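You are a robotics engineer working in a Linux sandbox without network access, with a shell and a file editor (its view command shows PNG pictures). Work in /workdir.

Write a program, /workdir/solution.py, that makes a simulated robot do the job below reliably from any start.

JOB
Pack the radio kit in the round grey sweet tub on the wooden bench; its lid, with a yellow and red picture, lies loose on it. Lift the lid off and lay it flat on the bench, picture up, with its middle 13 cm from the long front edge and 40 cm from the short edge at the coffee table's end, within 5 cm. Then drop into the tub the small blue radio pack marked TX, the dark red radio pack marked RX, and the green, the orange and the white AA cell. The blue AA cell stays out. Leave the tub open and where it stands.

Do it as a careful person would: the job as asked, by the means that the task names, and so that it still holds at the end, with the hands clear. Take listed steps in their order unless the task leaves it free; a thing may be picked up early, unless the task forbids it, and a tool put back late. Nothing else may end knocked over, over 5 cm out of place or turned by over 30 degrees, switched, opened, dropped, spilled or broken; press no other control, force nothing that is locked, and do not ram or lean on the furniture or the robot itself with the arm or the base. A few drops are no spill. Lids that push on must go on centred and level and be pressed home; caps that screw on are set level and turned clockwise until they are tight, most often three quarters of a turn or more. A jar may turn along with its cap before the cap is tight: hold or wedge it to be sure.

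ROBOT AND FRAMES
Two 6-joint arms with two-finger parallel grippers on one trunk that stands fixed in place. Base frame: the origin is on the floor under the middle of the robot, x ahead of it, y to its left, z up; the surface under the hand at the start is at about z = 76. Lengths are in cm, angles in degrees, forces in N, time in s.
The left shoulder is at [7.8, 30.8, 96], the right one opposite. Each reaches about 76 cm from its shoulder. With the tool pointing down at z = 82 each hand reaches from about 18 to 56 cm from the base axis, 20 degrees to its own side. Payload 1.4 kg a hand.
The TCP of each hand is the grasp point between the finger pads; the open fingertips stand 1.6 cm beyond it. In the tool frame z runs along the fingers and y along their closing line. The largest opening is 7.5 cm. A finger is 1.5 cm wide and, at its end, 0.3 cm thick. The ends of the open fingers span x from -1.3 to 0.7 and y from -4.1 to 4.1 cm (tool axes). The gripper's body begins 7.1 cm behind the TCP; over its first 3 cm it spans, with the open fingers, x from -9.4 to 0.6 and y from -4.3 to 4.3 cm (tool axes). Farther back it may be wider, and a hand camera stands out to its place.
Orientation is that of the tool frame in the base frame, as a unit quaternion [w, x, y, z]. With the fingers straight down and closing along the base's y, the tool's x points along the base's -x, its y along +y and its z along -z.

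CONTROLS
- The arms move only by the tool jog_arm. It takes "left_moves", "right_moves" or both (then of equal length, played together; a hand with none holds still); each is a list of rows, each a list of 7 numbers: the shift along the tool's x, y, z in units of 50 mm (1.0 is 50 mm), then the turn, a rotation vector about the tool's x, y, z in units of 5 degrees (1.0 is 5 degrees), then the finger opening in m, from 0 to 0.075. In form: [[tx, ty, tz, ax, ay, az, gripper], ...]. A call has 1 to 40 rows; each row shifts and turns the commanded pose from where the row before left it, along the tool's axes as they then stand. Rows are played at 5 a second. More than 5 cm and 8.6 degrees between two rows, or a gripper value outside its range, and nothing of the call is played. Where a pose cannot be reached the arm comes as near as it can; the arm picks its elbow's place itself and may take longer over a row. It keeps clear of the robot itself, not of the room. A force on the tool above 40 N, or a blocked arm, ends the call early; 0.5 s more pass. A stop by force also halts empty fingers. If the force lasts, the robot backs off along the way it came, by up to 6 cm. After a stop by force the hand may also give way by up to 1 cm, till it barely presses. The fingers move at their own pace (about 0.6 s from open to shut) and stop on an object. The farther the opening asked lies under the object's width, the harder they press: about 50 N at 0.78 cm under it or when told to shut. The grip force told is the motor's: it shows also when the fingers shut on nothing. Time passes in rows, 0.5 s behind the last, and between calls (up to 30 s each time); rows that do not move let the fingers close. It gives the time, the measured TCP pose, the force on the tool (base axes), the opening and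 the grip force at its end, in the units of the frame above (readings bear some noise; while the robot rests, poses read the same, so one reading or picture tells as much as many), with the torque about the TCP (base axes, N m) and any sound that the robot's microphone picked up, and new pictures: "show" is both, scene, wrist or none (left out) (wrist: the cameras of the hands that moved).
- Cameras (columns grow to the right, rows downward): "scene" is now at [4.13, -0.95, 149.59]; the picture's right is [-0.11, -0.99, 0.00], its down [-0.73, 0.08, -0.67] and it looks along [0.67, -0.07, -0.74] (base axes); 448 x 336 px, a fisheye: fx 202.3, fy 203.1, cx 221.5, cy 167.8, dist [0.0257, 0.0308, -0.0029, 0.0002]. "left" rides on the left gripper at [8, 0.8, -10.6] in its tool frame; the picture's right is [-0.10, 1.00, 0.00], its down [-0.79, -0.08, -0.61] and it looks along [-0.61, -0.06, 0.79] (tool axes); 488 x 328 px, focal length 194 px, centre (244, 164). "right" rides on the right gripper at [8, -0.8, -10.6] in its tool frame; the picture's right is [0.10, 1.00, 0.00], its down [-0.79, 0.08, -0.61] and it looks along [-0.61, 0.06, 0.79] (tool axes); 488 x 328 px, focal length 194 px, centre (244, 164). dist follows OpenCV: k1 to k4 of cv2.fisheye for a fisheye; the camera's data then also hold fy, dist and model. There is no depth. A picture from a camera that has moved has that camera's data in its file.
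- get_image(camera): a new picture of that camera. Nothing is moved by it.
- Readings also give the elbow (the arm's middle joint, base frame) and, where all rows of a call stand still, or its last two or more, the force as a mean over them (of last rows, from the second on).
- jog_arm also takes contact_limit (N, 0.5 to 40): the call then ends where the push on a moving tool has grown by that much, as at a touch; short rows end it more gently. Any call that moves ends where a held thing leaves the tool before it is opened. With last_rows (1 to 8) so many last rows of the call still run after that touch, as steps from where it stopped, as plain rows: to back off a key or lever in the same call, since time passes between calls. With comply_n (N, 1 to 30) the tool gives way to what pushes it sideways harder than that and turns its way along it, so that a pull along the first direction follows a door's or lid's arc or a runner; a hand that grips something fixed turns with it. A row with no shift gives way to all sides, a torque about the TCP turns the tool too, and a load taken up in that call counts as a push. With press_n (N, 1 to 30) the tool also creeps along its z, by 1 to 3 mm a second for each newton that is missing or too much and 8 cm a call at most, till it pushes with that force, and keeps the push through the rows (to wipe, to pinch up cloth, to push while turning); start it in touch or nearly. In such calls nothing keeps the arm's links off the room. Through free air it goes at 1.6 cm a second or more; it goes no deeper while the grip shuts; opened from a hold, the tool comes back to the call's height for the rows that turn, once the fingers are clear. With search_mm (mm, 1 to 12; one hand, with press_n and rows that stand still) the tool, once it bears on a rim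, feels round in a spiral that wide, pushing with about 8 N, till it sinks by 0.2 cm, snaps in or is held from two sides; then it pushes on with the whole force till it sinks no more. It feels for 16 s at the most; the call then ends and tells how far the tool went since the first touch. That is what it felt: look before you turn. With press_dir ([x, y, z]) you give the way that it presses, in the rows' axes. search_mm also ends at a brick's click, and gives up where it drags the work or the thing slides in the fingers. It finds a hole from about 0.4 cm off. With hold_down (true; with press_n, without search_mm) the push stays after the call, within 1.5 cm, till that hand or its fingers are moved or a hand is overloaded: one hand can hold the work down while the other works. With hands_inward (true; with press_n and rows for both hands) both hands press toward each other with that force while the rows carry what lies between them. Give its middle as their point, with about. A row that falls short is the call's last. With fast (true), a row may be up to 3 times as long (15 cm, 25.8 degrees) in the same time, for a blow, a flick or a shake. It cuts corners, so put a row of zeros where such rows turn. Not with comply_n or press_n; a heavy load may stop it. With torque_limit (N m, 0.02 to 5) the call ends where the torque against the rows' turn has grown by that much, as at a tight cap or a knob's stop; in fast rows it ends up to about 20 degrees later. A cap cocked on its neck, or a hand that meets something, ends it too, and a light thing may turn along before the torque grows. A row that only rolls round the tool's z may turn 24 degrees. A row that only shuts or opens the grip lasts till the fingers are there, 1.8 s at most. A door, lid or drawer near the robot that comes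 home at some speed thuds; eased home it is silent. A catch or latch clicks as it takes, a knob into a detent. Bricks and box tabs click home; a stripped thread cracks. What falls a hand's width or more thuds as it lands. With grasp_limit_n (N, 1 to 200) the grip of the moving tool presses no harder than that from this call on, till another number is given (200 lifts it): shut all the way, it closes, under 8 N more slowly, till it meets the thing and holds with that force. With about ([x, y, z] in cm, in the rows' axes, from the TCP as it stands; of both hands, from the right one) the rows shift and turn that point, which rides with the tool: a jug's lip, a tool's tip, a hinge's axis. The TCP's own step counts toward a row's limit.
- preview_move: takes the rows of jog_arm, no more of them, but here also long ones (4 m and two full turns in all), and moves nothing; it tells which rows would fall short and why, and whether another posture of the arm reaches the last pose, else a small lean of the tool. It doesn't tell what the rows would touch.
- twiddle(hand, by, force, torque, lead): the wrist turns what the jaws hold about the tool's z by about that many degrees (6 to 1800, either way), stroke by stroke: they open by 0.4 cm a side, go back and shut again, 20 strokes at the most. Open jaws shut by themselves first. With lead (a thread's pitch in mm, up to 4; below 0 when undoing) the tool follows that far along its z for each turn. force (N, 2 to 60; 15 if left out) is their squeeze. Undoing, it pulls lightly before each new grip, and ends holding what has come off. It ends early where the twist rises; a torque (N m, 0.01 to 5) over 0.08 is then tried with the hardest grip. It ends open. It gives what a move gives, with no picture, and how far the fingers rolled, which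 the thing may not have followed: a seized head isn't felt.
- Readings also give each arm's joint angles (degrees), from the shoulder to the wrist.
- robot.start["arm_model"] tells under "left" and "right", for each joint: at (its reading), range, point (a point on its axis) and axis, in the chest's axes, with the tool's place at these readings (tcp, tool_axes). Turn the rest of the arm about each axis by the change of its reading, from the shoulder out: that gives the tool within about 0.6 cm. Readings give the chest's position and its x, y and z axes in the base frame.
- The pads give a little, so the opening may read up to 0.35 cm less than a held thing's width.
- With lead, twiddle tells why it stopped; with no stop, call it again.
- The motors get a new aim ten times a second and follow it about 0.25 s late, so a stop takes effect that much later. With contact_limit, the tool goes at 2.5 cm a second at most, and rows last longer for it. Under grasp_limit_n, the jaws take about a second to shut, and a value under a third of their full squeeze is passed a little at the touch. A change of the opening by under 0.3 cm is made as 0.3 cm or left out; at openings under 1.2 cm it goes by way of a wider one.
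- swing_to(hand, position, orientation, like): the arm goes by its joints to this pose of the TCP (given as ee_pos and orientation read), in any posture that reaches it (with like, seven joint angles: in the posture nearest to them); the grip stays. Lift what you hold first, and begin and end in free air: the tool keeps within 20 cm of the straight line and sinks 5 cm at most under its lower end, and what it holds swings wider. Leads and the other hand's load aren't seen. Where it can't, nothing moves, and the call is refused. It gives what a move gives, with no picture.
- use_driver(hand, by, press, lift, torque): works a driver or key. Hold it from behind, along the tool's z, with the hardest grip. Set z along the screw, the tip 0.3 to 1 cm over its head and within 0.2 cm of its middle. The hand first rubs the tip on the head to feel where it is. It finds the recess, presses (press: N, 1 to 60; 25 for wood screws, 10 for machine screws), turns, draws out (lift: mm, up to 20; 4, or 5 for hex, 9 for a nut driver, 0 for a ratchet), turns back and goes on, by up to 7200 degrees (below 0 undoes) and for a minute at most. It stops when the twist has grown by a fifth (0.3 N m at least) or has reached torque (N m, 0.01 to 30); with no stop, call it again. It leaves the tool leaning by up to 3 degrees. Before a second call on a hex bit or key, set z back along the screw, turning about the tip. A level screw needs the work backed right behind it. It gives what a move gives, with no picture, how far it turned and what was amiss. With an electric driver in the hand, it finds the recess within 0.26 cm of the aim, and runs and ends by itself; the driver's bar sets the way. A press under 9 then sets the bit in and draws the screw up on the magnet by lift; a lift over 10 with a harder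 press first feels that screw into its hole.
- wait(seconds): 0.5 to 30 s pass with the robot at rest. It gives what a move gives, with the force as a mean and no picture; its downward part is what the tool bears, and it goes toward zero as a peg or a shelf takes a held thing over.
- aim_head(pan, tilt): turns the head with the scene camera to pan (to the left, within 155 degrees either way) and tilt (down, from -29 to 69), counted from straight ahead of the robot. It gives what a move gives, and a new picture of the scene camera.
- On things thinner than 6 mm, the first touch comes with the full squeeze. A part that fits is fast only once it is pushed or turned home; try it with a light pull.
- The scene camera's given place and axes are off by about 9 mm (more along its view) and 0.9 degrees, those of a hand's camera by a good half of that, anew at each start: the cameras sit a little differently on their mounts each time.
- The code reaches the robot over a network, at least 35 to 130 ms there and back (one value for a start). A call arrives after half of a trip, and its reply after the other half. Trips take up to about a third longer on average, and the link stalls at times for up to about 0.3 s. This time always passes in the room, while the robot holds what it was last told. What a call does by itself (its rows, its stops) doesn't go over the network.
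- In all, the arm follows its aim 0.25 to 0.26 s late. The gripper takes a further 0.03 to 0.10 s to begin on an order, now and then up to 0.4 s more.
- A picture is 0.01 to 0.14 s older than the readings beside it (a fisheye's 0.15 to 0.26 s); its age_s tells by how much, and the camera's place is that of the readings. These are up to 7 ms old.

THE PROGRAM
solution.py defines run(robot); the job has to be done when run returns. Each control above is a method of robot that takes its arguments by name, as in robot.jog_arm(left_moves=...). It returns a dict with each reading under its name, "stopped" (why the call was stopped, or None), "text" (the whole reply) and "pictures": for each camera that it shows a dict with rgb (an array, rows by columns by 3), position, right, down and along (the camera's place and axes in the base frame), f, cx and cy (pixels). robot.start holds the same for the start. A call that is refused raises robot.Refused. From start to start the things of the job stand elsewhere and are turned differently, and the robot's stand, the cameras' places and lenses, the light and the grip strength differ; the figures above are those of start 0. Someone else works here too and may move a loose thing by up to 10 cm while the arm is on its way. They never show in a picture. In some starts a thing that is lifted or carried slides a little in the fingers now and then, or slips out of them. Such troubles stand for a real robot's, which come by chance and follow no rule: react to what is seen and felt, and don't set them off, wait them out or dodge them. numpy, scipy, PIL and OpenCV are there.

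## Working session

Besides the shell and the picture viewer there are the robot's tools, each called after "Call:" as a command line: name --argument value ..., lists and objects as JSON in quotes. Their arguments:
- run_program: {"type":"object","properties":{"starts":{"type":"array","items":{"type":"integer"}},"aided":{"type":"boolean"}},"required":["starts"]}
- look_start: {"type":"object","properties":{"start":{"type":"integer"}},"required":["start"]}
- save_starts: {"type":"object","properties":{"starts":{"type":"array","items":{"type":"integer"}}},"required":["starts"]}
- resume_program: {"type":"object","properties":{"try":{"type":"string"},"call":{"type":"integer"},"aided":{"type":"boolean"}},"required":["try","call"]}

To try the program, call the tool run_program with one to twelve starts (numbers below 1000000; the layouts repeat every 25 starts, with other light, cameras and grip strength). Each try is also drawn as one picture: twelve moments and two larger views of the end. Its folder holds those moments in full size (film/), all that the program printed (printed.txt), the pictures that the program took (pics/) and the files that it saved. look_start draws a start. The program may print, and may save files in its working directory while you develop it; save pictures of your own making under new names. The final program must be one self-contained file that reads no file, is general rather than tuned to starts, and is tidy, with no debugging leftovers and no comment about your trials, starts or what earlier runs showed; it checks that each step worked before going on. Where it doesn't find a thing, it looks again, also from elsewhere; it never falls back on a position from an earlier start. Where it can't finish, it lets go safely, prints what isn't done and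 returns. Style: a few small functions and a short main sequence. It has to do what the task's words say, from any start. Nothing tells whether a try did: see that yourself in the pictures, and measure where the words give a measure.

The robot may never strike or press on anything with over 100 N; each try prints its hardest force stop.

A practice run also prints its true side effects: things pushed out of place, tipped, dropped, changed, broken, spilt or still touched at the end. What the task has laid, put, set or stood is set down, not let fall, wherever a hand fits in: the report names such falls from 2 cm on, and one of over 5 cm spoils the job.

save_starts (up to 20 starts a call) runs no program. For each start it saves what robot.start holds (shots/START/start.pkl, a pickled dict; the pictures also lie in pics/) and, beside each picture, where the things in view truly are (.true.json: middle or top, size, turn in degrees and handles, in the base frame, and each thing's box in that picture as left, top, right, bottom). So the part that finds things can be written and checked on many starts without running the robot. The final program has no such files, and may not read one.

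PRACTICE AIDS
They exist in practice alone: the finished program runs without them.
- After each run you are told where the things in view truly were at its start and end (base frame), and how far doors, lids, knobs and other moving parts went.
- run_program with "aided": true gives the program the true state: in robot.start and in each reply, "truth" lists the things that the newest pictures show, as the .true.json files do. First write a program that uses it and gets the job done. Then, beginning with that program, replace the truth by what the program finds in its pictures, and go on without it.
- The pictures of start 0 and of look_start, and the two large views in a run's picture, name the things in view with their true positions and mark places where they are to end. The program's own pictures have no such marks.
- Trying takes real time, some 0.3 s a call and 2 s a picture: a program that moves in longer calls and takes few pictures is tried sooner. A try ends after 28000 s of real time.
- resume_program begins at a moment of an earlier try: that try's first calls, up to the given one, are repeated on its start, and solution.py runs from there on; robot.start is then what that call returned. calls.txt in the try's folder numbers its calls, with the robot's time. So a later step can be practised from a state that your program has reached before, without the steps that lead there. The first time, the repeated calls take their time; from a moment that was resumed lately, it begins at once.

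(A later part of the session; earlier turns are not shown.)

```bash
cd /workdir; cat dev/prog.py
```

```text
"""Pack the radio kit: lay the tub's lid aside, then put two radio packs and three cells in the tub.

Lengths are in cm and angles in degrees, in the robot's base frame.
"""
from collections import namedtuple

import cv2
import numpy as np
from scipy.optimize import least_squares
from scipy.spatial.transform import Rotation
from scipy.stats import siegelslopes

UP = np.array([0.0, 0.0, 1.0])
BENCH_Z, CARRY_Z = 76.0, 88.0
FRONT_FACE = 1.1  # so much the bench's front face adds to its top in the head camera's view
RIM_Z, RIM_RADIUS = 81.0, 8.6
LID_THICKNESS, PICTURE_RADIUS = 0.5, 7.85
LID_FROM_FRONT, LID_FROM_END, LID_TOLERANCE = 13.0, 40.0, 2.5
LID_BEARING = 45.0  # the hand comes at the lid's overhanging edge this way

SHOULDERS = {"left": np.array([6.0, 30.0, 96.0]), "right": np.array([6.0, -30.0, 96.0])}
SHOULDER_OFFSET, ARM_LENGTH, WRIST_LENGTH, WRIST_BEND = 2.0, 51.6, 7.4, 97.0
WRIST_IN_TOOL = np.array([-4.35, 0.0, -16.7])
PARKING = {"left": ((14, 56, 100), 60), "right": ((30, -50, 98), -20)}
OPEN_TIPS = np.array([[0.5, -3.9, 1.6], [0.5, 3.9, 1.6]])
HEAD_AIMS = [(15, 58), (25, 52), (5, 50)]
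LOOKOUTS = [(33, -24, 97), (44, -30, 94), (42, -12, 94), (32, -44, 95), (30, -6, 94), (38, 8, 95)]

# length: of the coloured part. berth: where it is let go, to the left of and short of the tub's middle, and how high.
Item = namedtuple("Item", "name colour is_pack length width height opening berth")
ITEMS = [
    Item("TX pack", "blue", True, 7.3, 3.3, 2.7, 5.0, (3.5, 0.7, 78.1)),
    Item("RX pack", "red", True, 7.3, 3.3, 2.7, 5.0, (-0.7, 0.7, 78.1)),
    Item("green cell", "green", False, 4.4, 1.4, 1.4, 3.4, (-5.3, 0.5, 78.3)),
    Item("orange cell", "orange", False, 4.4, 1.4, 1.4, 3.4, (-3.9, 0.5, 78.9)),
    Item("white cell", "grey", False, 4.4, 1.4, 1.4, 3.4, (-4.6, 0.5, 79.7)),
]

# The map onto which pictures are laid as if seen from above.
GRID = 0.15
MAP = np.array([15.0, -75.0]) + GRID * np.indices((400, 1080)).transpose(1, 2, 0)


class Trouble(Exception):
    """The job cannot go on."""


# ---------------------------------------------------------------- geometry

def unit(bearing):
    return np.array([np.cos(np.radians(bearing)), np.sin(np.radians(bearing)), 0.0])


def bearing_of(vector):
    return np.degrees(np.arctan2(vector[1], vector[0]))


def apart(a, b):
    """Level distance between two points."""
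    return np.hypot(a[0] - b[0], a[1] - b[1])


def at(point, z):
    return np.array([point[0], point[1], z])


def aligned(line, bearing):
    """The direction along this line that is nearest to the bearing."""
    return bearing + (line - bearing + 90) % 180 - 90


def turn(axis, angle):
    return Rotation.from_rotvec(np.radians(angle) * np.asarray(axis, float)).as_matrix()


def downward(yaw, lean=0.0):
    """Tool axes with the fingers down, leaning forward along the yaw and closing across it."""
    return turn(UP, yaw) @ turn([0, 1, 0], 180 - lean)


def sideways(pitch):
    """Tool axes for the lid: one finger above the other, pointing down by the pitch."""
    along = turn(unit(LID_BEARING + 90), pitch) @ unit(LID_BEARING)
    across = unit(LID_BEARING - 90)
    return np.c_[across, np.cross(along, across), along]


# ---------------------------------------------------------------- seeing

class View:
    """A picture with its camera, sorted into colours that are judged against the bench's wood."""

    def __init__(self, picture):
        self.position = np.array(picture["position"])
        self.axes = np.array([picture[key] for key in ("right", "down", "along")])
        self.focal = np.array([picture["f"], picture.get("fy", picture["f"])])
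        self.middle = np.array([picture["cx"], picture["cy"]])
        self.fisheye = picture.get("dist")
        rgb = cv2.GaussianBlur(picture["rgb"].astype("f4"), (0, 0), 0.7) + 4
        red, yellow = np.log(rgb[..., 0] / rgb[..., 1]), np.log(rgb[..., 1] / rgb[..., 2])
        light = rgb.max(axis=2)
        wood = (light > 100) & (light < 252) & (red > 0.03) & (red < 0.4) & (yellow > 0.18) & (yellow < 0.55)
        if wood.sum() > 500:
            red, yellow = red - np.median(red[wood]) + 0.17, yellow - np.median(yellow[wood]) + 0.32
        self.light = light = light / np.median(light[wood] if wood.any() else light)
        self.masks = {
            "wood": (red > -0.05) & (red < 0.36) & (yellow > 0.19) & (yellow - red < 0.33) & (light > 0.3),
            "grey": (abs(red) < 0.18) & (abs(yellow - 0.02) < 0.17) & (light > 0.3),
            "blue": (red + yellow < -0.2) & (yellow < 0),
            "red": (red > 0.3) & (yellow < 0.2) & (light < 0.75),
            "green": (red < -0.15) & (yellow > 0.15),
            "orange": (red > 0.25) & (red + yellow > 0.88) & (yellow > red),
            "warm": ((yellow > 0.17) | (red > 0.25)) & (light > 0.45),
            "gaudy": ((yellow - red > 0.35) | (red > 0.33)) & (light > 0.55),
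        }

    def pixels(self, points):
        local = (points - self.position) @ self.axes.T
        if self.fisheye is None:
            scale = 1 / np.maximum(local[..., 2], 1e-3)
        else:
            radius = np.hypot(local[..., 0], local[..., 1]) + 1e-9
            angle = np.arctan2(radius, local[..., 2])
            scale = angle * np.polyval([*self.fisheye[::-1], 1], angle ** 2) / radius
        return self.middle + self.focal * local[..., :2] * scale[..., None]

    def rays(self, pixels):
        """Unit sight lines through pixels of a hand camera."""
        rays = np.c_[(pixels - self.middle) / self.focal, np.ones(len(pixels))] @ self.axes
        return rays / np.linalg.norm(rays, axis=1, keepdims=True)

    def from_above(self, z, *images):
        """The images laid onto the map at height z."""
        pixels = self.pixels(np.dstack([MAP, np.full(MAP.shape[:2], z)])).astype("f4")
        return [cv2.remap(image.astype("f4"), pixels, None, cv2.INTER_LINEAR) for image in images]


class Bench:
    """The bench's front corner at the coffee table's end, and the directions of its edges."""

    def __init__(self, corner, slope):
        self.corner = corner
        self.axes = np.array([[1.0, -slope], [-slope, -1.0]]) / np.hypot(1, slope)
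        self.lid_goal = at(corner + np.array([LID_FROM_FRONT, LID_FROM_END]) @ self.axes, BENCH_Z)

    def holds(self, points, margin=0.0):
        """Whether points lie over the free front strip of the bench."""
        depth, along = np.moveaxis((points[..., :2] - self.corner) @ self.axes.T, -1, 0)
        return (depth > -margin) & (depth < 32 + margin) & (along > -margin) & (along < 120 + margin)


def disc(radius):
    size = 2 * round(radius / GRID) + 1
    return cv2.getStructuringElement(cv2.MORPH_ELLIPSE, (size, size))


def outlines(mask):
    return cv2.findContours(mask.astype("u1"), cv2.RETR_EXTERNAL, cv2.CHAIN_APPROX_NONE)[0]


def find_bench(view):
    """The bench, from the head camera. The coffee table is at its left end."""
    wood, = view.from_above(BENCH_Z, view.masks["wood"])
    found = outlines(cv2.morphologyEx((wood > 0.5).astype("u1"), cv2.MORPH_OPEN, disc(2.0)))
    if not found:
        return None
    top = cv2.fillPoly(np.zeros(wood.shape, "u1"), [max(found, key=cv2.contourArea)], 1)
    xs, ys = MAP[:, 0, 0], MAP[0, :, 1]
    columns = top.sum(axis=0) * GRID > 15
    if columns.sum() * GRID < 70:
        return None
    slope, front = siegelslopes(xs[top.argmax(axis=0)][columns][::5] + FRONT_FACE, ys[columns][::5])
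    depth = xs - front - slope * ys[columns].max()
    rows = (depth > 4) & (depth < 22)
    if not rows.any() or abs(slope) > 0.2:
        return None
    end = np.median(ys[::-1][top[rows, ::-1].argmax(axis=1)] + slope * depth[rows])
    return Bench(np.array([front + slope * end, end]), slope) if end < ys[-1] - 3 else None


def find_rings(view, region, z, rings, least):
    """The place in that region of the map that best fits rings of (colour, inner radius, outer radius, weight)."""
    score = 0
    for colour, inner, outer, weight in rings:
        reach = np.arange(-round(outer / GRID), round(outer / GRID) + 1) * GRID
        radius = np.hypot(*np.meshgrid(reach, reach))
        ring = ((radius >= inner) & (radius <= outer)).astype("f4")
        score += weight * cv2.filter2D(view.from_above(z, view.masks[colour])[0], -1, ring / ring.sum())
    best = np.unravel_index((score * region).argmax(), score.shape)
    return at(MAP[best], z) if score[best] > least else None


def find_lid(view, bench, z):
    """A gaudy picture within a grey ring, from the head camera."""
    rings = [("gaudy", 0, 6, 1), ("gaudy", 8, 11, -1), ("grey", 8.1, 9.3, 0.5), ("grey", 6, 7.5, -0.5)]
    return find_rings(view, bench.holds(MAP), z, rings, 0.45)


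def find_tub(view, near):
    """The open tub's grey inside near that place, from the head camera."""
    rings = [("grey", 0, RIM_RADIUS, 1), ("grey", RIM_RADIUS, RIM_RADIUS + 2, -1)]
    return find_rings(view, np.linalg.norm(MAP - near[:2], axis=2) < 12, RIM_Z, rings, 0.55)


def round_edge(view, colour, core, guess, radius):
    """Outline pixels of the patch of this colour near the guess that has the most of the core colour."""
    ring = np.array([guess + (radius + 6) * unit(angle) for angle in range(0, 360, 10)])
    near = np.zeros(view.light.shape, "u1")
    cv2.fillConvexPoly(near, cv2.convexHull(view.pixels(ring).clip(-2000, 2000).astype("i4")), 1)
    near = cv2.dilate(near, np.ones((31, 31), "u1"))
    patches = cv2.morphologyEx(near & view.masks[colour], cv2.MORPH_OPEN, np.ones((3, 3), "u1"))
    labels = cv2.connectedComponents(patches)[1]
    votes = labels[view.masks[core] & (labels > 0)]
    if not len(votes):
        return np.zeros((0, 2))
    edge = outlines(labels == np.bincount(votes).argmax())[0][::2, 0]
    return edge[cv2.erode(near, np.ones((7, 7), "u1"), borderValue=0)[edge[:, 1], edge[:, 0]] > 0]


def fit_circle(view, colour, core, guess, radius, tcp):
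    """Middle of a level circle near the guess, from a hand camera. The hand's true tilt is fitted along."""
    edge = round_edge(view, colour, core, guess, radius)
    if len(edge) < 40:
        return None
    rays = np.array([view.rays(edge + step) for step in ((0, 0), (1, 0), (0, 1))])

    def misfit(change):
        tilt = turn([*change[3:], 0], 1)
        sights, eye = rays @ tilt.T, tcp + tilt @ (view.position - tcp) - guess - change[:3]
        spokes = eye[2] * sights[..., :2] - sights[..., 2:] * eye[:2]
        off = np.linalg.norm(spokes, axis=2) + radius * sights[..., 2]
        return off[0] / (np.hypot(*(off[1:] - off[0])) + 1e-9), spokes[0]

    def cost(change, slack):
        off = misfit(change)[0]
        return np.r_[np.sign(off) * np.sqrt(np.log1p((off / slack) ** 2) * 100 / len(off)), change / [5, 5, 1, 4, 4]]

    change = np.zeros(5)
    for slack in (12, 4, 1.5):
        change = least_squares(cost, change, args=(slack,)).x
    off, spokes = misfit(change)
    close = abs(off) < 2
    sectors = len(set(bearing_of(spokes[close].T) // 10))
    good = sectors >= 22 and close.sum() > (off > 2).sum() and abs(change[2]) < 3 and np.hypot(*change[3:]) < 12
    return guess + change[:3] if good else None


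def find_item(view, item):
    """Patches that look like the item lying on the wood, as (middle, bearing of its length), the best first."""
    z, masks = BENCH_Z + item.height / 2, view.masks
    patch, grey, wood, tinted, light = view.from_above(
        z, masks[item.colour], masks["grey"], masks["wood"], masks["blue"] | masks["red"], view.light)
    patch = cv2.morphologyEx((patch > 0.5).astype("u1"), cv2.MORPH_OPEN, disc(GRID))
    if item.is_pack:  # its lettering belongs to it, its narrow plug does not
        patch = cv2.morphologyEx(patch | (cv2.dilate(patch, disc(2.5)) & (grey > 0.5)), cv2.MORPH_CLOSE, disc(0.6))
        patch = cv2.morphologyEx(patch, cv2.MORPH_OPEN, disc(0.9))
    found = []
    for outline in outlines(cv2.morphologyEx(patch, cv2.MORPH_CLOSE, disc(0.45))):
        if not 0.3 < cv2.contourArea(outline) * GRID ** 2 / (item.length * item.width) < 3:
            continue
        body = cv2.fillConvexPoly(np.zeros_like(patch), cv2.convexHull(outline), 1)
        inside, around = body > 0, cv2.dilate(body, disc(1.3)) > cv2.dilate(body, disc(0.3))
        middle, on_wood = at(MAP[inside].mean(axis=0), z), wood[around].mean()
        spread, directions = np.linalg.eigh(np.cov(MAP[inside].T))
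        width, length = np.sqrt(13 * spread)
        misfit = np.hypot(np.log(length / item.length), np.log(width / item.width))
        grazing = apart(middle, view.position) > 3 * (view.position[2] - z)
        if misfit > (0.45 if item.is_pack else 0.7) or length < 1.6 * width or on_wood < 0.54 or grazing:
            continue
        if not item.is_pack:
            shade = light / np.median(light[around & (wood > 0.5)])
            capped = shade[(inside | around) & (light > 0)].min() < 0.6
            white = np.percentile(shade[inside], 75) > 0.87 and tinted[inside | around].mean() < 0.02
            if not capped or (item.colour == "grey" and not white):
                continue
        found.append((misfit - on_wood, middle, bearing_of(directions[:, 1])))
    return [place[1:] for place in sorted(found, key=lambda place: place[0])]


def shows_in_tub(view, item, tub):
    """Whether a hand camera above the tub sees the item's colour inside it."""
    patch, light = view.from_above(BENCH_Z + 2, view.masks[item.colour], view.light)
    inside = np.linalg.norm(MAP - tub[:2], axis=2) < RIM_RADIUS
    patch = inside & (patch > 0.5)
    if item.colour == "grey" and patch.any():
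        patch &= light > 1.15 * np.median(light[patch])
    return cv2.morphologyEx(patch.astype("u1"), cv2.MORPH_OPEN, disc(0.3)).sum() * GRID ** 2 > 1.0


def find_lens(picture, light, tcp, axes):
    """The hand camera's place in the tool frame, from where the open fingertips show dark in the image 'light'."""
    view, sums = View(picture), np.zeros((3, 4))
    for tip, (u, v) in zip(OPEN_TIPS, view.pixels(tcp + OPEN_TIPS @ axes.T).astype(int)):
        window = cv2.GaussianBlur(light, (0, 0), 0.7)[v - 30:v + 50, u - 35:u + 35]
        dark = window < (np.percentile(window[-8:], 10) + np.median(window[:15])) / 2
        if not dark[-1].any():
            return None
        labels = cv2.connectedComponents(dark.astype("u1"))[1]
        rows, columns = np.nonzero(labels == np.bincount(labels[-1][dark[-1]]).argmax())
        pixel = [columns[rows <= rows.min() + 1].mean() + u - 35, rows.min() + v - 30]
        ray = view.rays(np.array([pixel]))[0] @ axes
        across = np.eye(3) - np.outer(ray, ray)
        sums += np.c_[across, across @ tip]
    lens = np.linalg.solve(sums[:, :3], sums[:, 3])
    rays_meet = np.linalg.norm(across @ (tip - lens)) < 0.08
    return lens if rays_meet and np.linalg.norm(lens - (view.position - tcp) @ axes) < 2.5 else None


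# ---------------------------------------------------------------- moving

class Hand:
    """One arm, moved from its measured pose, since the soft joints leave it short of the command."""

    def __init__(self, robot, side):
        self.robot, self.side = robot, side
        self.opening, self.lens = 7.5, None
        self.read(robot.start)

    def read(self, reply):
        w, *xyz = reply[self.side + "_orientation"]
        self.axes = Rotation.from_quat([*xyz, w]).as_matrix()
        self.tcp = np.array(reply[self.side + "_ee_pos"])
        self.width = reply[self.side + "_gripper_width"]

    def rows_to(self, tcp, axes, step):
        shift, spin = tcp - self.tcp, Rotation.from_matrix(self.axes.T @ axes).as_rotvec(degrees=True)
        count = int(min(max(np.linalg.norm(shift) / step, np.linalg.norm(spin) / min(4 * step, 8)), 38)) + 1
        grip = self.opening / 100
        rows = [[*shift @ self.axes @ turn(spin, k / count) / count / 5, *spin / count / 5, grip] for k in range(count)]
        return np.array(rows + [[0] * 6 + [grip]]).tolist()

    def move(self, tcp=None, axes=None, opening=None, step=3.0, within=None, **options):
        """Go straight there, correcting till it is within that distance. False if it is blocked or stays short."""
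        tcp = self.tcp if tcp is None else np.array(tcp, float)
        axes = self.axes if axes is None else axes
        self.opening = self.opening if opening is None else opening
        for _ in range(5):
            reply = self.robot.jog_arm(**{self.side + "_moves": self.rows_to(tcp, axes, step)}, **options)
            self.read(reply)
            if reply["stopped"] and "left the tool" not in reply["stopped"]:
                return False
            cut_short = reply["stopped"] or any("out of reach" in key for key in reply)
            if not cut_short and (within is None or np.linalg.norm(self.tcp - tcp) < within):
                return True
        return np.linalg.norm(self.tcp - tcp) < 2 * (within or 0.5)

    def bearing(self, point):
        return bearing_of(point - SHOULDERS[self.side])

    def reaches(self, tcp, axes):
        """Whether the arm is long enough for this pose and its wrist bends far enough."""
        wrist = tcp + axes @ WRIST_IN_TOOL - SHOULDERS[self.side]
        outward = unit(bearing_of(wrist))
        dip = np.arctan2(-axes[2, 2], axes[:, 2] @ outward)
        x, z = wrist @ outward - SHOULDER_OFFSET - WRIST_LENGTH * np.cos(dip), wrist[2] + WRIST_LENGTH * np.sin(dip)
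        stretch = np.hypot(x, z) / ARM_LENGTH
        return stretch < 0.975 and np.degrees(np.arctan2(z, x) - np.arccos(stretch) + dip) < WRIST_BEND

    def overhand(self, point, yaw, gap=0.0, lean=20.0):
        """Tool axes for coming at the point from that gap above it.

        The lean keeps the fingers' slanted backs off the tub's rim. It is less near the trunk,
        and the hand leans outward too where it would not reach otherwise.
        """
        lean = min(lean, max(3 * (apart(point, SHOULDERS[self.side]) - 24), 6))
        for outward in range(0, 36, 2):
            axes = turn(unit(self.bearing(point) + 90), -outward) @ downward(yaw, lean)
            if self.reaches(point, axes) and self.reaches(point - gap * axes[:, 2], axes):
                break
        return axes

    def rise(self):
        """Up to the carrying height, and inward as far as the arm needs."""
        if self.tcp[2] < CARRY_Z - 1.5:
            ways = [at(self.tcp, CARRY_Z) - inward * unit(self.bearing(self.tcp)) for inward in range(15)]
            self.move(next((way for way in ways if self.reaches(way, self.axes)), ways[0]), step=2, within=1.2)

    def park(self):
        self.rise()
        place, yaw = PARKING[self.side]
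        self.move(place, downward(yaw))

    def holds(self, width):
        return max(width - 0.6, 0.15) < self.width < width + 0.6

    def picture(self):
        return self.robot.get_image(camera=self.side)["pictures"][self.side]

    def look(self):
        return View({**self.picture(), "position": self.tcp + self.axes @ self.lens})


def calibrate(hand):
    """Find the hand camera's true place. Of several pictures the brightest pixels leave only the fingers dark."""
    light = hand.robot.start["pictures"][hand.side]["rgb"].max(axis=2)
    for shift in ((0, 0, 0), (-2, 10, -4), (4, 20, -6)):
        place, yaw = PARKING[hand.side]
        hand.move(np.add(place, shift), downward(yaw), opening=7.5)
        picture = hand.picture()
        light = np.maximum(light, picture["rgb"].max(axis=2))
        hand.lens = find_lens(picture, light.astype("f4"), hand.tcp, hand.axes)
        if hand.lens is not None:
            return
    raise Trouble("the hand camera does not show the fingertips")


# ---------------------------------------------------------------- the lid

def overview(robot, home=None):
    """The bench, the lid and the tub as the head camera sees them.

    home is where the lid first lay. The tub is None while the lid hides it.
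    """
    for pan, tilt in HEAD_AIMS:
        view = View(robot.aim_head(pan=pan, tilt=tilt)["pictures"]["scene"])
        bench = find_bench(view)
        if bench is not None:
            tub = None if home is None else find_tub(view, home)
            lid = find_lid(view, bench, (RIM_Z if tub is None else BENCH_Z) + LID_THICKNESS)
            if lid is not None:
                return bench, lid, tub
    raise Trouble("the bench and the lid are not in view")


def sight_lid(hand, guess):
    """The middle of the lid's top, as the hand finds it from just before the pinch."""
    way, lid = unit(LID_BEARING), None
    hand.move(guess - 14 * way + 13 * UP, sideways(50), opening=4)
    for height, pitch in ((10, 38), (7, 30), (8, 34)):
        hand.move(guess - 13.5 * way + height * UP, sideways(pitch), step=2)
        seen = fit_circle(hand.look(), "warm", "gaudy", at(guess, RIM_Z + LID_THICKNESS), PICTURE_RADIUS, hand.tcp)
        if seen is not None:
            if lid is not None and apart(seen, lid) < 1.5:
                return seen
            guess = lid = seen
    return lid


def lift_lid(hand, lid):
    """Slip one finger under the overhang, tip the lid up to the fingers' slope, pinch it and lift it off."""
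    way = unit(LID_BEARING)
    for back, height, pitch, opening, step, within in (
            (12.5, 1.2, 28, 4.0, 1.5, 0.4), (9.5, 0.0, 28, 4.0, 1.0, 0.3), (7.8, -0.2, 28, 4.0, 1.0, 0.3),
            (7.7, 1.4, 25, 2.1, 0.5, 0.4), (7.4, 3.2, 22, 1.5, 0.5, 0.4), (7.1, 5.6, 20, 0.0, 0.6, None)):
        if not hand.move(lid - back * way + height * UP, sideways(pitch), opening, step, within):
            hand.move(lid - 12.5 * way + UP, sideways(28), opening=4, step=0.6)
            return False
    hand.move(lid - 7.1 * way + 10 * UP, sideways(18), step=1, within=1.0)
    return hand.holds(LID_THICKNESS)


def lay_lid(hand, goal):
    """Set the held lid's far edge on the bench, lower its near edge on one finger and draw the finger out."""
    way, axes = unit(LID_BEARING), sideways(42)
    hand.move(goal - 7.1 * way + 15 * UP, sideways(22), step=2)
    hand.move(goal - 7.1 * way + 10.5 * UP, sideways(24), step=1, within=0.6)
    if not hand.holds(LID_THICKNESS):
        return
    hand.move(goal - 7.1 * way + 7.0 * UP, sideways(24), step=0.7)
    hand.move(opening=2.5)
    low = goal - 7.7 * way + 0.6 * UP - axes @ [0, 1.75, 1.6]
    hand.move(low, axes, opening=3.5, step=0.7)
    hand.move(low - 4 * way + 0.3 * UP, axes, step=0.7, within=0.8)


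def withdraw(hand):
    """From the sideways pose back to parking."""
    hand.move(at(hand.tcp, 93), sideways(42))
    hand.move((34, -10, 97), downward(20, 20))
    hand.park()


def slide_lid(hand, lid, goal):
    """Press lightly on the lid's middle and slide it to the goal."""
    axes = hand.overhand(at(lid, 84), hand.bearing(lid), lean=0)
    hand.move(at(lid, CARRY_Z + 4), hand.overhand(at(lid, CARRY_Z + 4), hand.bearing(lid), lean=0), opening=2)
    if hand.move(at(lid, 82.5), axes, step=2, within=0.8):
        hand.move(press_n=4)
        hand.move(hand.tcp + at(goal - lid, 0), axes, step=0.6, press_n=4)
    hand.park()


def set_lid_aside(robot, left, right):
    """Bring the lid to its place. Gives the last overview."""
    bench, lid, tub = overview(robot)
    home = lid
    for _ in range(7):
        if tub is None:
            seen = sight_lid(right, lid)
            if seen is not None and lift_lid(right, seen):
                lay_lid(right, at(seen + bench.lid_goal - lid, BENCH_Z + 0.7 * (seen[2] - lid[2])))
            withdraw(right)
        elif apart(lid, bench.lid_goal) > LID_TOLERANCE:
            slide_lid(left, lid, bench.lid_goal)
        else:
            break
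        bench, lid, tub = overview(robot, home)
    return bench, lid, tub


# ---------------------------------------------------------------- the kit

class Tub:
    """The open tub, as the hand finds it from where it lets things go."""

    def __init__(self, hand, guess):
        self.hand, self.middle, self.yaw = hand, guess, hand.bearing(guess)
        hand.move(opening=0)
        for short, z in ((6, 92), (4, 94), (8, 90)):
            if self.look(short, z)[1]:
                return
        raise Trouble("the hand camera does not find the tub")

    def look(self, short=4, z=CARRY_Z + 1):
        """Look in from above. Gives the view and whether the rim was found in it."""
        hand, place = self.hand, at(self.middle - short * unit(self.yaw), z)
        hand.move(place, hand.overhand(place, self.yaw), step=2.5)
        view = hand.look()
        seen = fit_circle(view, "grey", "grey", at(self.middle, RIM_Z), RIM_RADIUS, hand.tcp)
        if seen is not None:
            self.middle = seen
        return view, seen is not None

    def contains(self, item):
        return shows_in_tub(self.look()[0], item, self.middle)


def close_in(hand, item, middle, yaw):
    """Come down on the item, looking at each step. Gives its place, or None if it is not where it was."""
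    gaps = [12.0, 7.0, 4.0] if not item.is_pack else [12.0, 7.5, 4.8]
    for gap in gaps + gaps[-1:] * 2:
        axes = hand.overhand(middle, yaw, gap)
        if not hand.move(middle - gap * axes[:, 2], axes, item.opening, step=gap / 4, within=gap / 12):
            return None
        seen = [place for place in find_item(hand.look(), item) if apart(place[0], middle) < 0.8 * gap - 1.5]
        if not seen:
            return None
        off, (middle, line) = apart(seen[0][0], middle), seen[0]
        turned, yaw = aligned(line, yaw) - yaw, aligned(line, yaw)
        if gap == gaps[-1] and off < 0.6 and abs(turned) < 8:
            break
    return middle, yaw


def locate(hand, item, lookout, is_free):
    """Look for the item from the lookout and close in on it. Gives its place, or None."""
    hand.rise()
    hand.move(lookout, hand.overhand(np.array(lookout), hand.bearing(lookout), lean=0), opening=0)
    for middle, line in [place for place in find_item(hand.look(), item) if is_free(place[0])][:2]:
        place = close_in(hand, item, middle, aligned(line, hand.bearing(middle)))
        if place is not None:
            return place
        hand.rise()
    return None


def grasp(hand, item, middle, yaw, deeper):
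    """Take the item: a pack by its upper half, a cell with the fingertips down at the bench."""
    axes = hand.overhand(middle, yaw, gap=4.5)

    def place(opening, clearance):
        lowest = min((axes @ [x, y * opening / 2, 1.6])[2] for x in (-0.7, 0.7) for y in (-1, 1))
        return middle + axes[:, 2] * (BENCH_Z + clearance - lowest - middle[2]) / axes[2, 2]

    if item.is_pack:
        reached = hand.move(place(item.opening, 0.7 - deeper), axes, step=0.6, within=0.5)
    else:
        reached = (hand.move(place(item.opening, 0.5), axes, step=0.6, within=0.4)
                   and hand.move(place(2.2, -0.35 - deeper), axes, opening=2.2, step=0.4))
    if reached:
        hand.move(opening=0, grasp_limit_n=25)
    if not (reached and hand.holds(item.width)):
        hand.move(opening=item.opening)
    hand.rise()
    return hand.opening == 0 and hand.holds(item.width)


def put_in(hand, item, tub):
    """Lower the held item to its berth in the tub and let it go. False if it was lost on the way."""
    tub.look()
    left, short, z = item.berth
    berth = at(tub.middle + left * unit(tub.yaw + 90) - short * unit(tub.yaw), z)
    axes = hand.overhand(at(berth, 85), tub.yaw)
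    tcp = berth - axes[:, 2] * (1.2 if item.is_pack else 0.7)
    hand.move(at(tcp, 85), axes, step=1.5, within=0.4)
    held = hand.holds(item.width)
    if held:
        hand.move(tcp, axes, step=0.6)
        hand.move(opening=item.width + 1.0)
    hand.rise()
    return held


def pack(hand, item, tub, is_free):
    """Get one item into the tub, trying again if it is moved, missed or lost."""
    misses = unseen = 0
    for lookout in LOOKOUTS * 3:
        place = locate(hand, item, lookout, is_free)
        unseen = unseen + 1 if place is None else 0
        if unseen > len(LOOKOUTS):
            break
        if place is None:
            continue
        if not grasp(hand, item, *place, deeper=0.3 * min(misses, 2)):
            misses += 1
        elif put_in(hand, item, tub) and tub.contains(item):
            return True
    return tub.contains(item)


# ---------------------------------------------------------------- the job

def let_go(hand):
    """Lower what the hand may still hold before opening, then park."""
    if hand.opening == 0 and hand.width > 0.15:
        hand.move(at(hand.tcp, BENCH_Z + 3), step=0.6, contact_limit=15)
        hand.move(opening=min(hand.width + 1.5, 7.5))
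    hand.park()


def run(robot):
    left, right = Hand(robot, "left"), Hand(robot, "right")
    done = {"lid": False, **{item.name: False for item in ITEMS}}
    try:
        left.park()
        calibrate(right)
        bench, lid, tub = set_lid_aside(robot, left, right)
        if tub is None:
            raise Trouble("the lid is still on the tub")
        done["lid"] = apart(lid, bench.lid_goal) < 2 * LID_TOLERANCE
        tub = Tub(right, tub)

        def is_free(point):
            return bench.holds(point, margin=5) and apart(point, tub.middle) > 7 and apart(point, lid) > 11

        for item in ITEMS:
            done[item.name] = pack(right, item, tub, is_free)
    except (Trouble, robot.Refused) as trouble:
        print("Stopped:", trouble)
    let_go(right)
    missing = [name for name in done if not done[name]]
    print("Not done: " + ", ".join(missing) if missing else "The kit is packed and the lid lies at its place.")
```

```bash
cd /workdir; cat dev/shim.py; cat dev/mk.sh; cat dev/audit.py; cat dev/ed.py; cat dev/look.py; ls runs | tail -20
```

```text
# ======== development shim (not part of the final program)
import pickle as _pk, sys as _sys, time as _time
np.set_printoptions(precision=2, suppress=True, linewidth=220, legacy='1.25')
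_LOG, _T, _OUT, _N = [], {}, [], [0]
def _p(*a): _OUT.append(f'{_N[0]:3d} ' + ' '.join(str(x) for x in a))
class _Robot:
    def __init__(s, r): s.r, s.start, s.Refused = r, r.start, r.Refused; s.note(r.start)
    def note(s, r):
        for t in r.get('truth', []): _T[t['name']] = t
    def __getattr__(s, n):
        def f(**k):
            r = getattr(s.r, n)(**k); _N[0] += 1; s.note(r); s.last = r
            x = [(k, r[k]) for k in r if 'sound' in k or 'hear' in k or 'reach' in k or 'short' in k]
            if r.get('stopped') or x: _p('   !!', r.get('stopped') or '', x or '')
            return r
        return f
def _wrap(name, show):
    f = globals()[name]
    def g(*a, **k):
        r = f(*a, **k); _p(name, show(r, *a, **k)); return r
    globals()[name] = g
_NAMES = dict(zip([i.name for i in ITEMS], ['radio transmitter', 'radio receiver', 'green AA cell', 'orange AA cell', 'white AA cell']))
def _tr(n):
    t = _T.get(_NAMES.get(n, n)); return f"| true {t['centre']} {(t['yaw'] + 180) % 180 - 90:.0f} t{t['tilt']}" if t else ''
_mv = Hand.move
def _move(s, tcp=None, axes=None, opening=None, step=3.0, within=None, **o):
    t = s.tcp if tcp is None else np.array(tcp, float); n = _N[0]; ok = _mv(s, tcp, axes, opening, step, within, **o); r = s.robot.last
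    _p('  mv', _sys._getframe(1).f_code.co_name, 'x%d' % (_N[0] - n), s.tcp, 'err', s.tcp - t, 'w', s.width, 'F', r[s.side + '_ft_force'], '' if ok else 'FAIL'); return ok
Hand.move = _move
_lk = Hand.look
def _look(s):
    pic = {**s.picture(), "position": s.tcp + s.axes @ s.lens}
    _LOG.append((_N[0], _sys._getframe(1).f_code.co_name, _CUR[0], pic, s.tcp, s.axes, dict(_T))); return View(pic)
Hand.look = _look
_CUR = ['']
_pack = pack
def pack(hand, item, *a, **k):
    _CUR[0] = item.name; _p('=====', item.name); r = _pack(hand, item, *a, **k); _p('packed', r, _tr(item.name)); return r
_wrap('find_lens', lambda r, *a: r)
_wrap('overview', lambda r, *a: f"corner {r[0].corner} goal {r[0].lid_goal} lid {r[1]} tub {r[2]} {_tr('sweet tub lid')} {_tr('sweet tub')}")
_wrap('fit_circle', lambda r, v, c, *a: f"{r} {_tr('sweet tub' if c == 'grey' else 'sweet tub lid')}")
_wrap('find_item', lambda r, v, i: f"{[(p[0][:2], round(aligned(p[1], 0))) for p in r]} {_tr(i.name)}".replace('array', ''))
_wrap('shows_in_tub', lambda r, v, i, t: f"{r} {_tr(i.name)}")
_wrap('grasp', lambda r, h, i, *a, **k: f"{r} {_tr(i.name)}")
_wrap('put_in', lambda r, h, i, *a: r)
_wrap('lift_lid', lambda r, *a: r)
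_run = run
def run(robot):
    try: _run(_Robot(robot))
    finally:
        _pk.dump(_LOG, open('log.pkl', 'wb')); open('trace.txt', 'w').write('\n'.join(_OUT) + '\n')
#!/bin/bash
# mk.sh [final] [extra.py]
cd /workdir/dev
if [ "$1" = final ]; then cp prog.py ../solution.py; else cat prog.py shim.py $1 > ../solution.py; fi
python -c "import ast;ast.parse(open('/workdir/solution.py').read())" && wc -l ../solution.py
import sys,re,pickle,glob,numpy as np
N=['radio transmitter','radio receiver','green AA cell','orange AA cell','white AA cell']
for d in sorted(glob.glob(f'/workdir/runs/{sys.argv[1]}*')):
    tr=open(d+'/trace.txt').read().split('\n');L=pickle.load(open(d+'/log.pkl','rb'))
    T0,T=L[0][6],L[-1][6];t0=np.array(T0['sweet tub']['centre']);t=np.array(T['sweet tub']['centre']);lid=T['sweet tub lid']
    goal=np.array([t0[0]-3,t0[1]+25]);F=[]
    for l in tr:
        m=re.search(r'mv (\w+).* F \[(.*)\]',l)
        if m:F.append((round(np.linalg.norm(eval(m[2]))),m[1],int(l[:3])))
    tubs=[];last=t0
    for l in L:
        c=np.array(l[6]['sweet tub']['centre'])
        if np.linalg.norm(c-last)>.45:tubs.append((l[0],l[2][:2],round(float(np.linalg.norm(c-last)),1)))
        last=c
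    print(d.split('/')[-1],'lid',(np.array(lid['centre'][:2])-goal).round(1),'z',lid['centre'][2],'t',lid['tilt'],'| tub',(t-t0)[:2].round(1),T['sweet tub']['yaw']-T0['sweet tub']['yaw'],tubs,'| r,z',' '.join(f"{np.linalg.norm((T[n]['centre']-t)[:2]):.1f}/{T[n]['centre'][2]}" if n in T else '?' for n in N),'| F',max(F))
    cur='';ev=[]
    for l in tr:
        if '=====' in l:cur=l.split('===== ')[1][:2]
        if '!!' in l:ev.append(cur+l[:3]+re.sub(r'stopped in row \d+ \(\w+ hand\):|; the commanded.*|\[\]|!!|\s\s','',l[3:])[:110])
        elif re.search('FAIL|False|fit_circle None|find_lens None',l):ev.append(cur+l[:3]+' '+' '.join(l[3:].split()[:2]))
        elif 'mv slide_lid' in l and (not ev or 'slide' not in ev[-1]):ev.append(l[:3]+' slide')
    n=[sum(1 for l in L if l[1]=='locate' and l[2][:2]==k) for k in('TX','RX','gr','or','wh')]
    print('     lookouts',n,'; '.join(ev))
class Ed:
    def __init__(s,f='/workdir/dev/prog.py'):s.f=f;s.t=open(f).read()
    def rep(s,a,b):
        assert a in s.t,a
        s.t=s.t.replace(a,b)
    def cut(s,a,b,new):
        i=s.t.index(a);j=s.t.index(b,i+1);s.t=s.t[:i]+new+s.t[j:]
    def save(s):open(s.f,'w').write(s.t)
# look.py run n1 n2 ... : wrist pictures of those calls, with the colour masks beneath
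import sys,pickle
from prog import *
COL=dict(wood=(120,100,70),grey=(255,255,255),blue=(0,80,255),red=(255,0,0),green=(0,255,0),orange=(255,140,0))
L={l[0]:l for l in pickle.load(open(f'../runs/{sys.argv[1]}/log.pkl','rb'))};a=[];b=[]
for n in sys.argv[2:]:
    pic=L[int(n)][3];v=View(pic);o=np.zeros_like(pic['rgb'])
    for k in COL:o[v.masks[k]]=COL[k]
    im=pic['rgb'].copy();cv2.putText(im,n,(3,14),0,.5,(0,255,255));a.append(im[:220,54:434]);b.append(o[:220,54:434])
cv2.imwrite('/tmp/m2.png',np.vstack([np.hstack(a),np.hstack(b)])[...,::-1])
008_start12
008_start14
008_start3
008_start5
008_start7
009_start25
009_start28
010_start25
010_start26
010_start27
010_start28
011_start0
012_start29
012_start30
012_start31
012_start32
012_start33
012_start34
012_start35
012_start36
```

```bash
cd /workdir; dev/mk.sh
```

```text
695 ../solution.py
```

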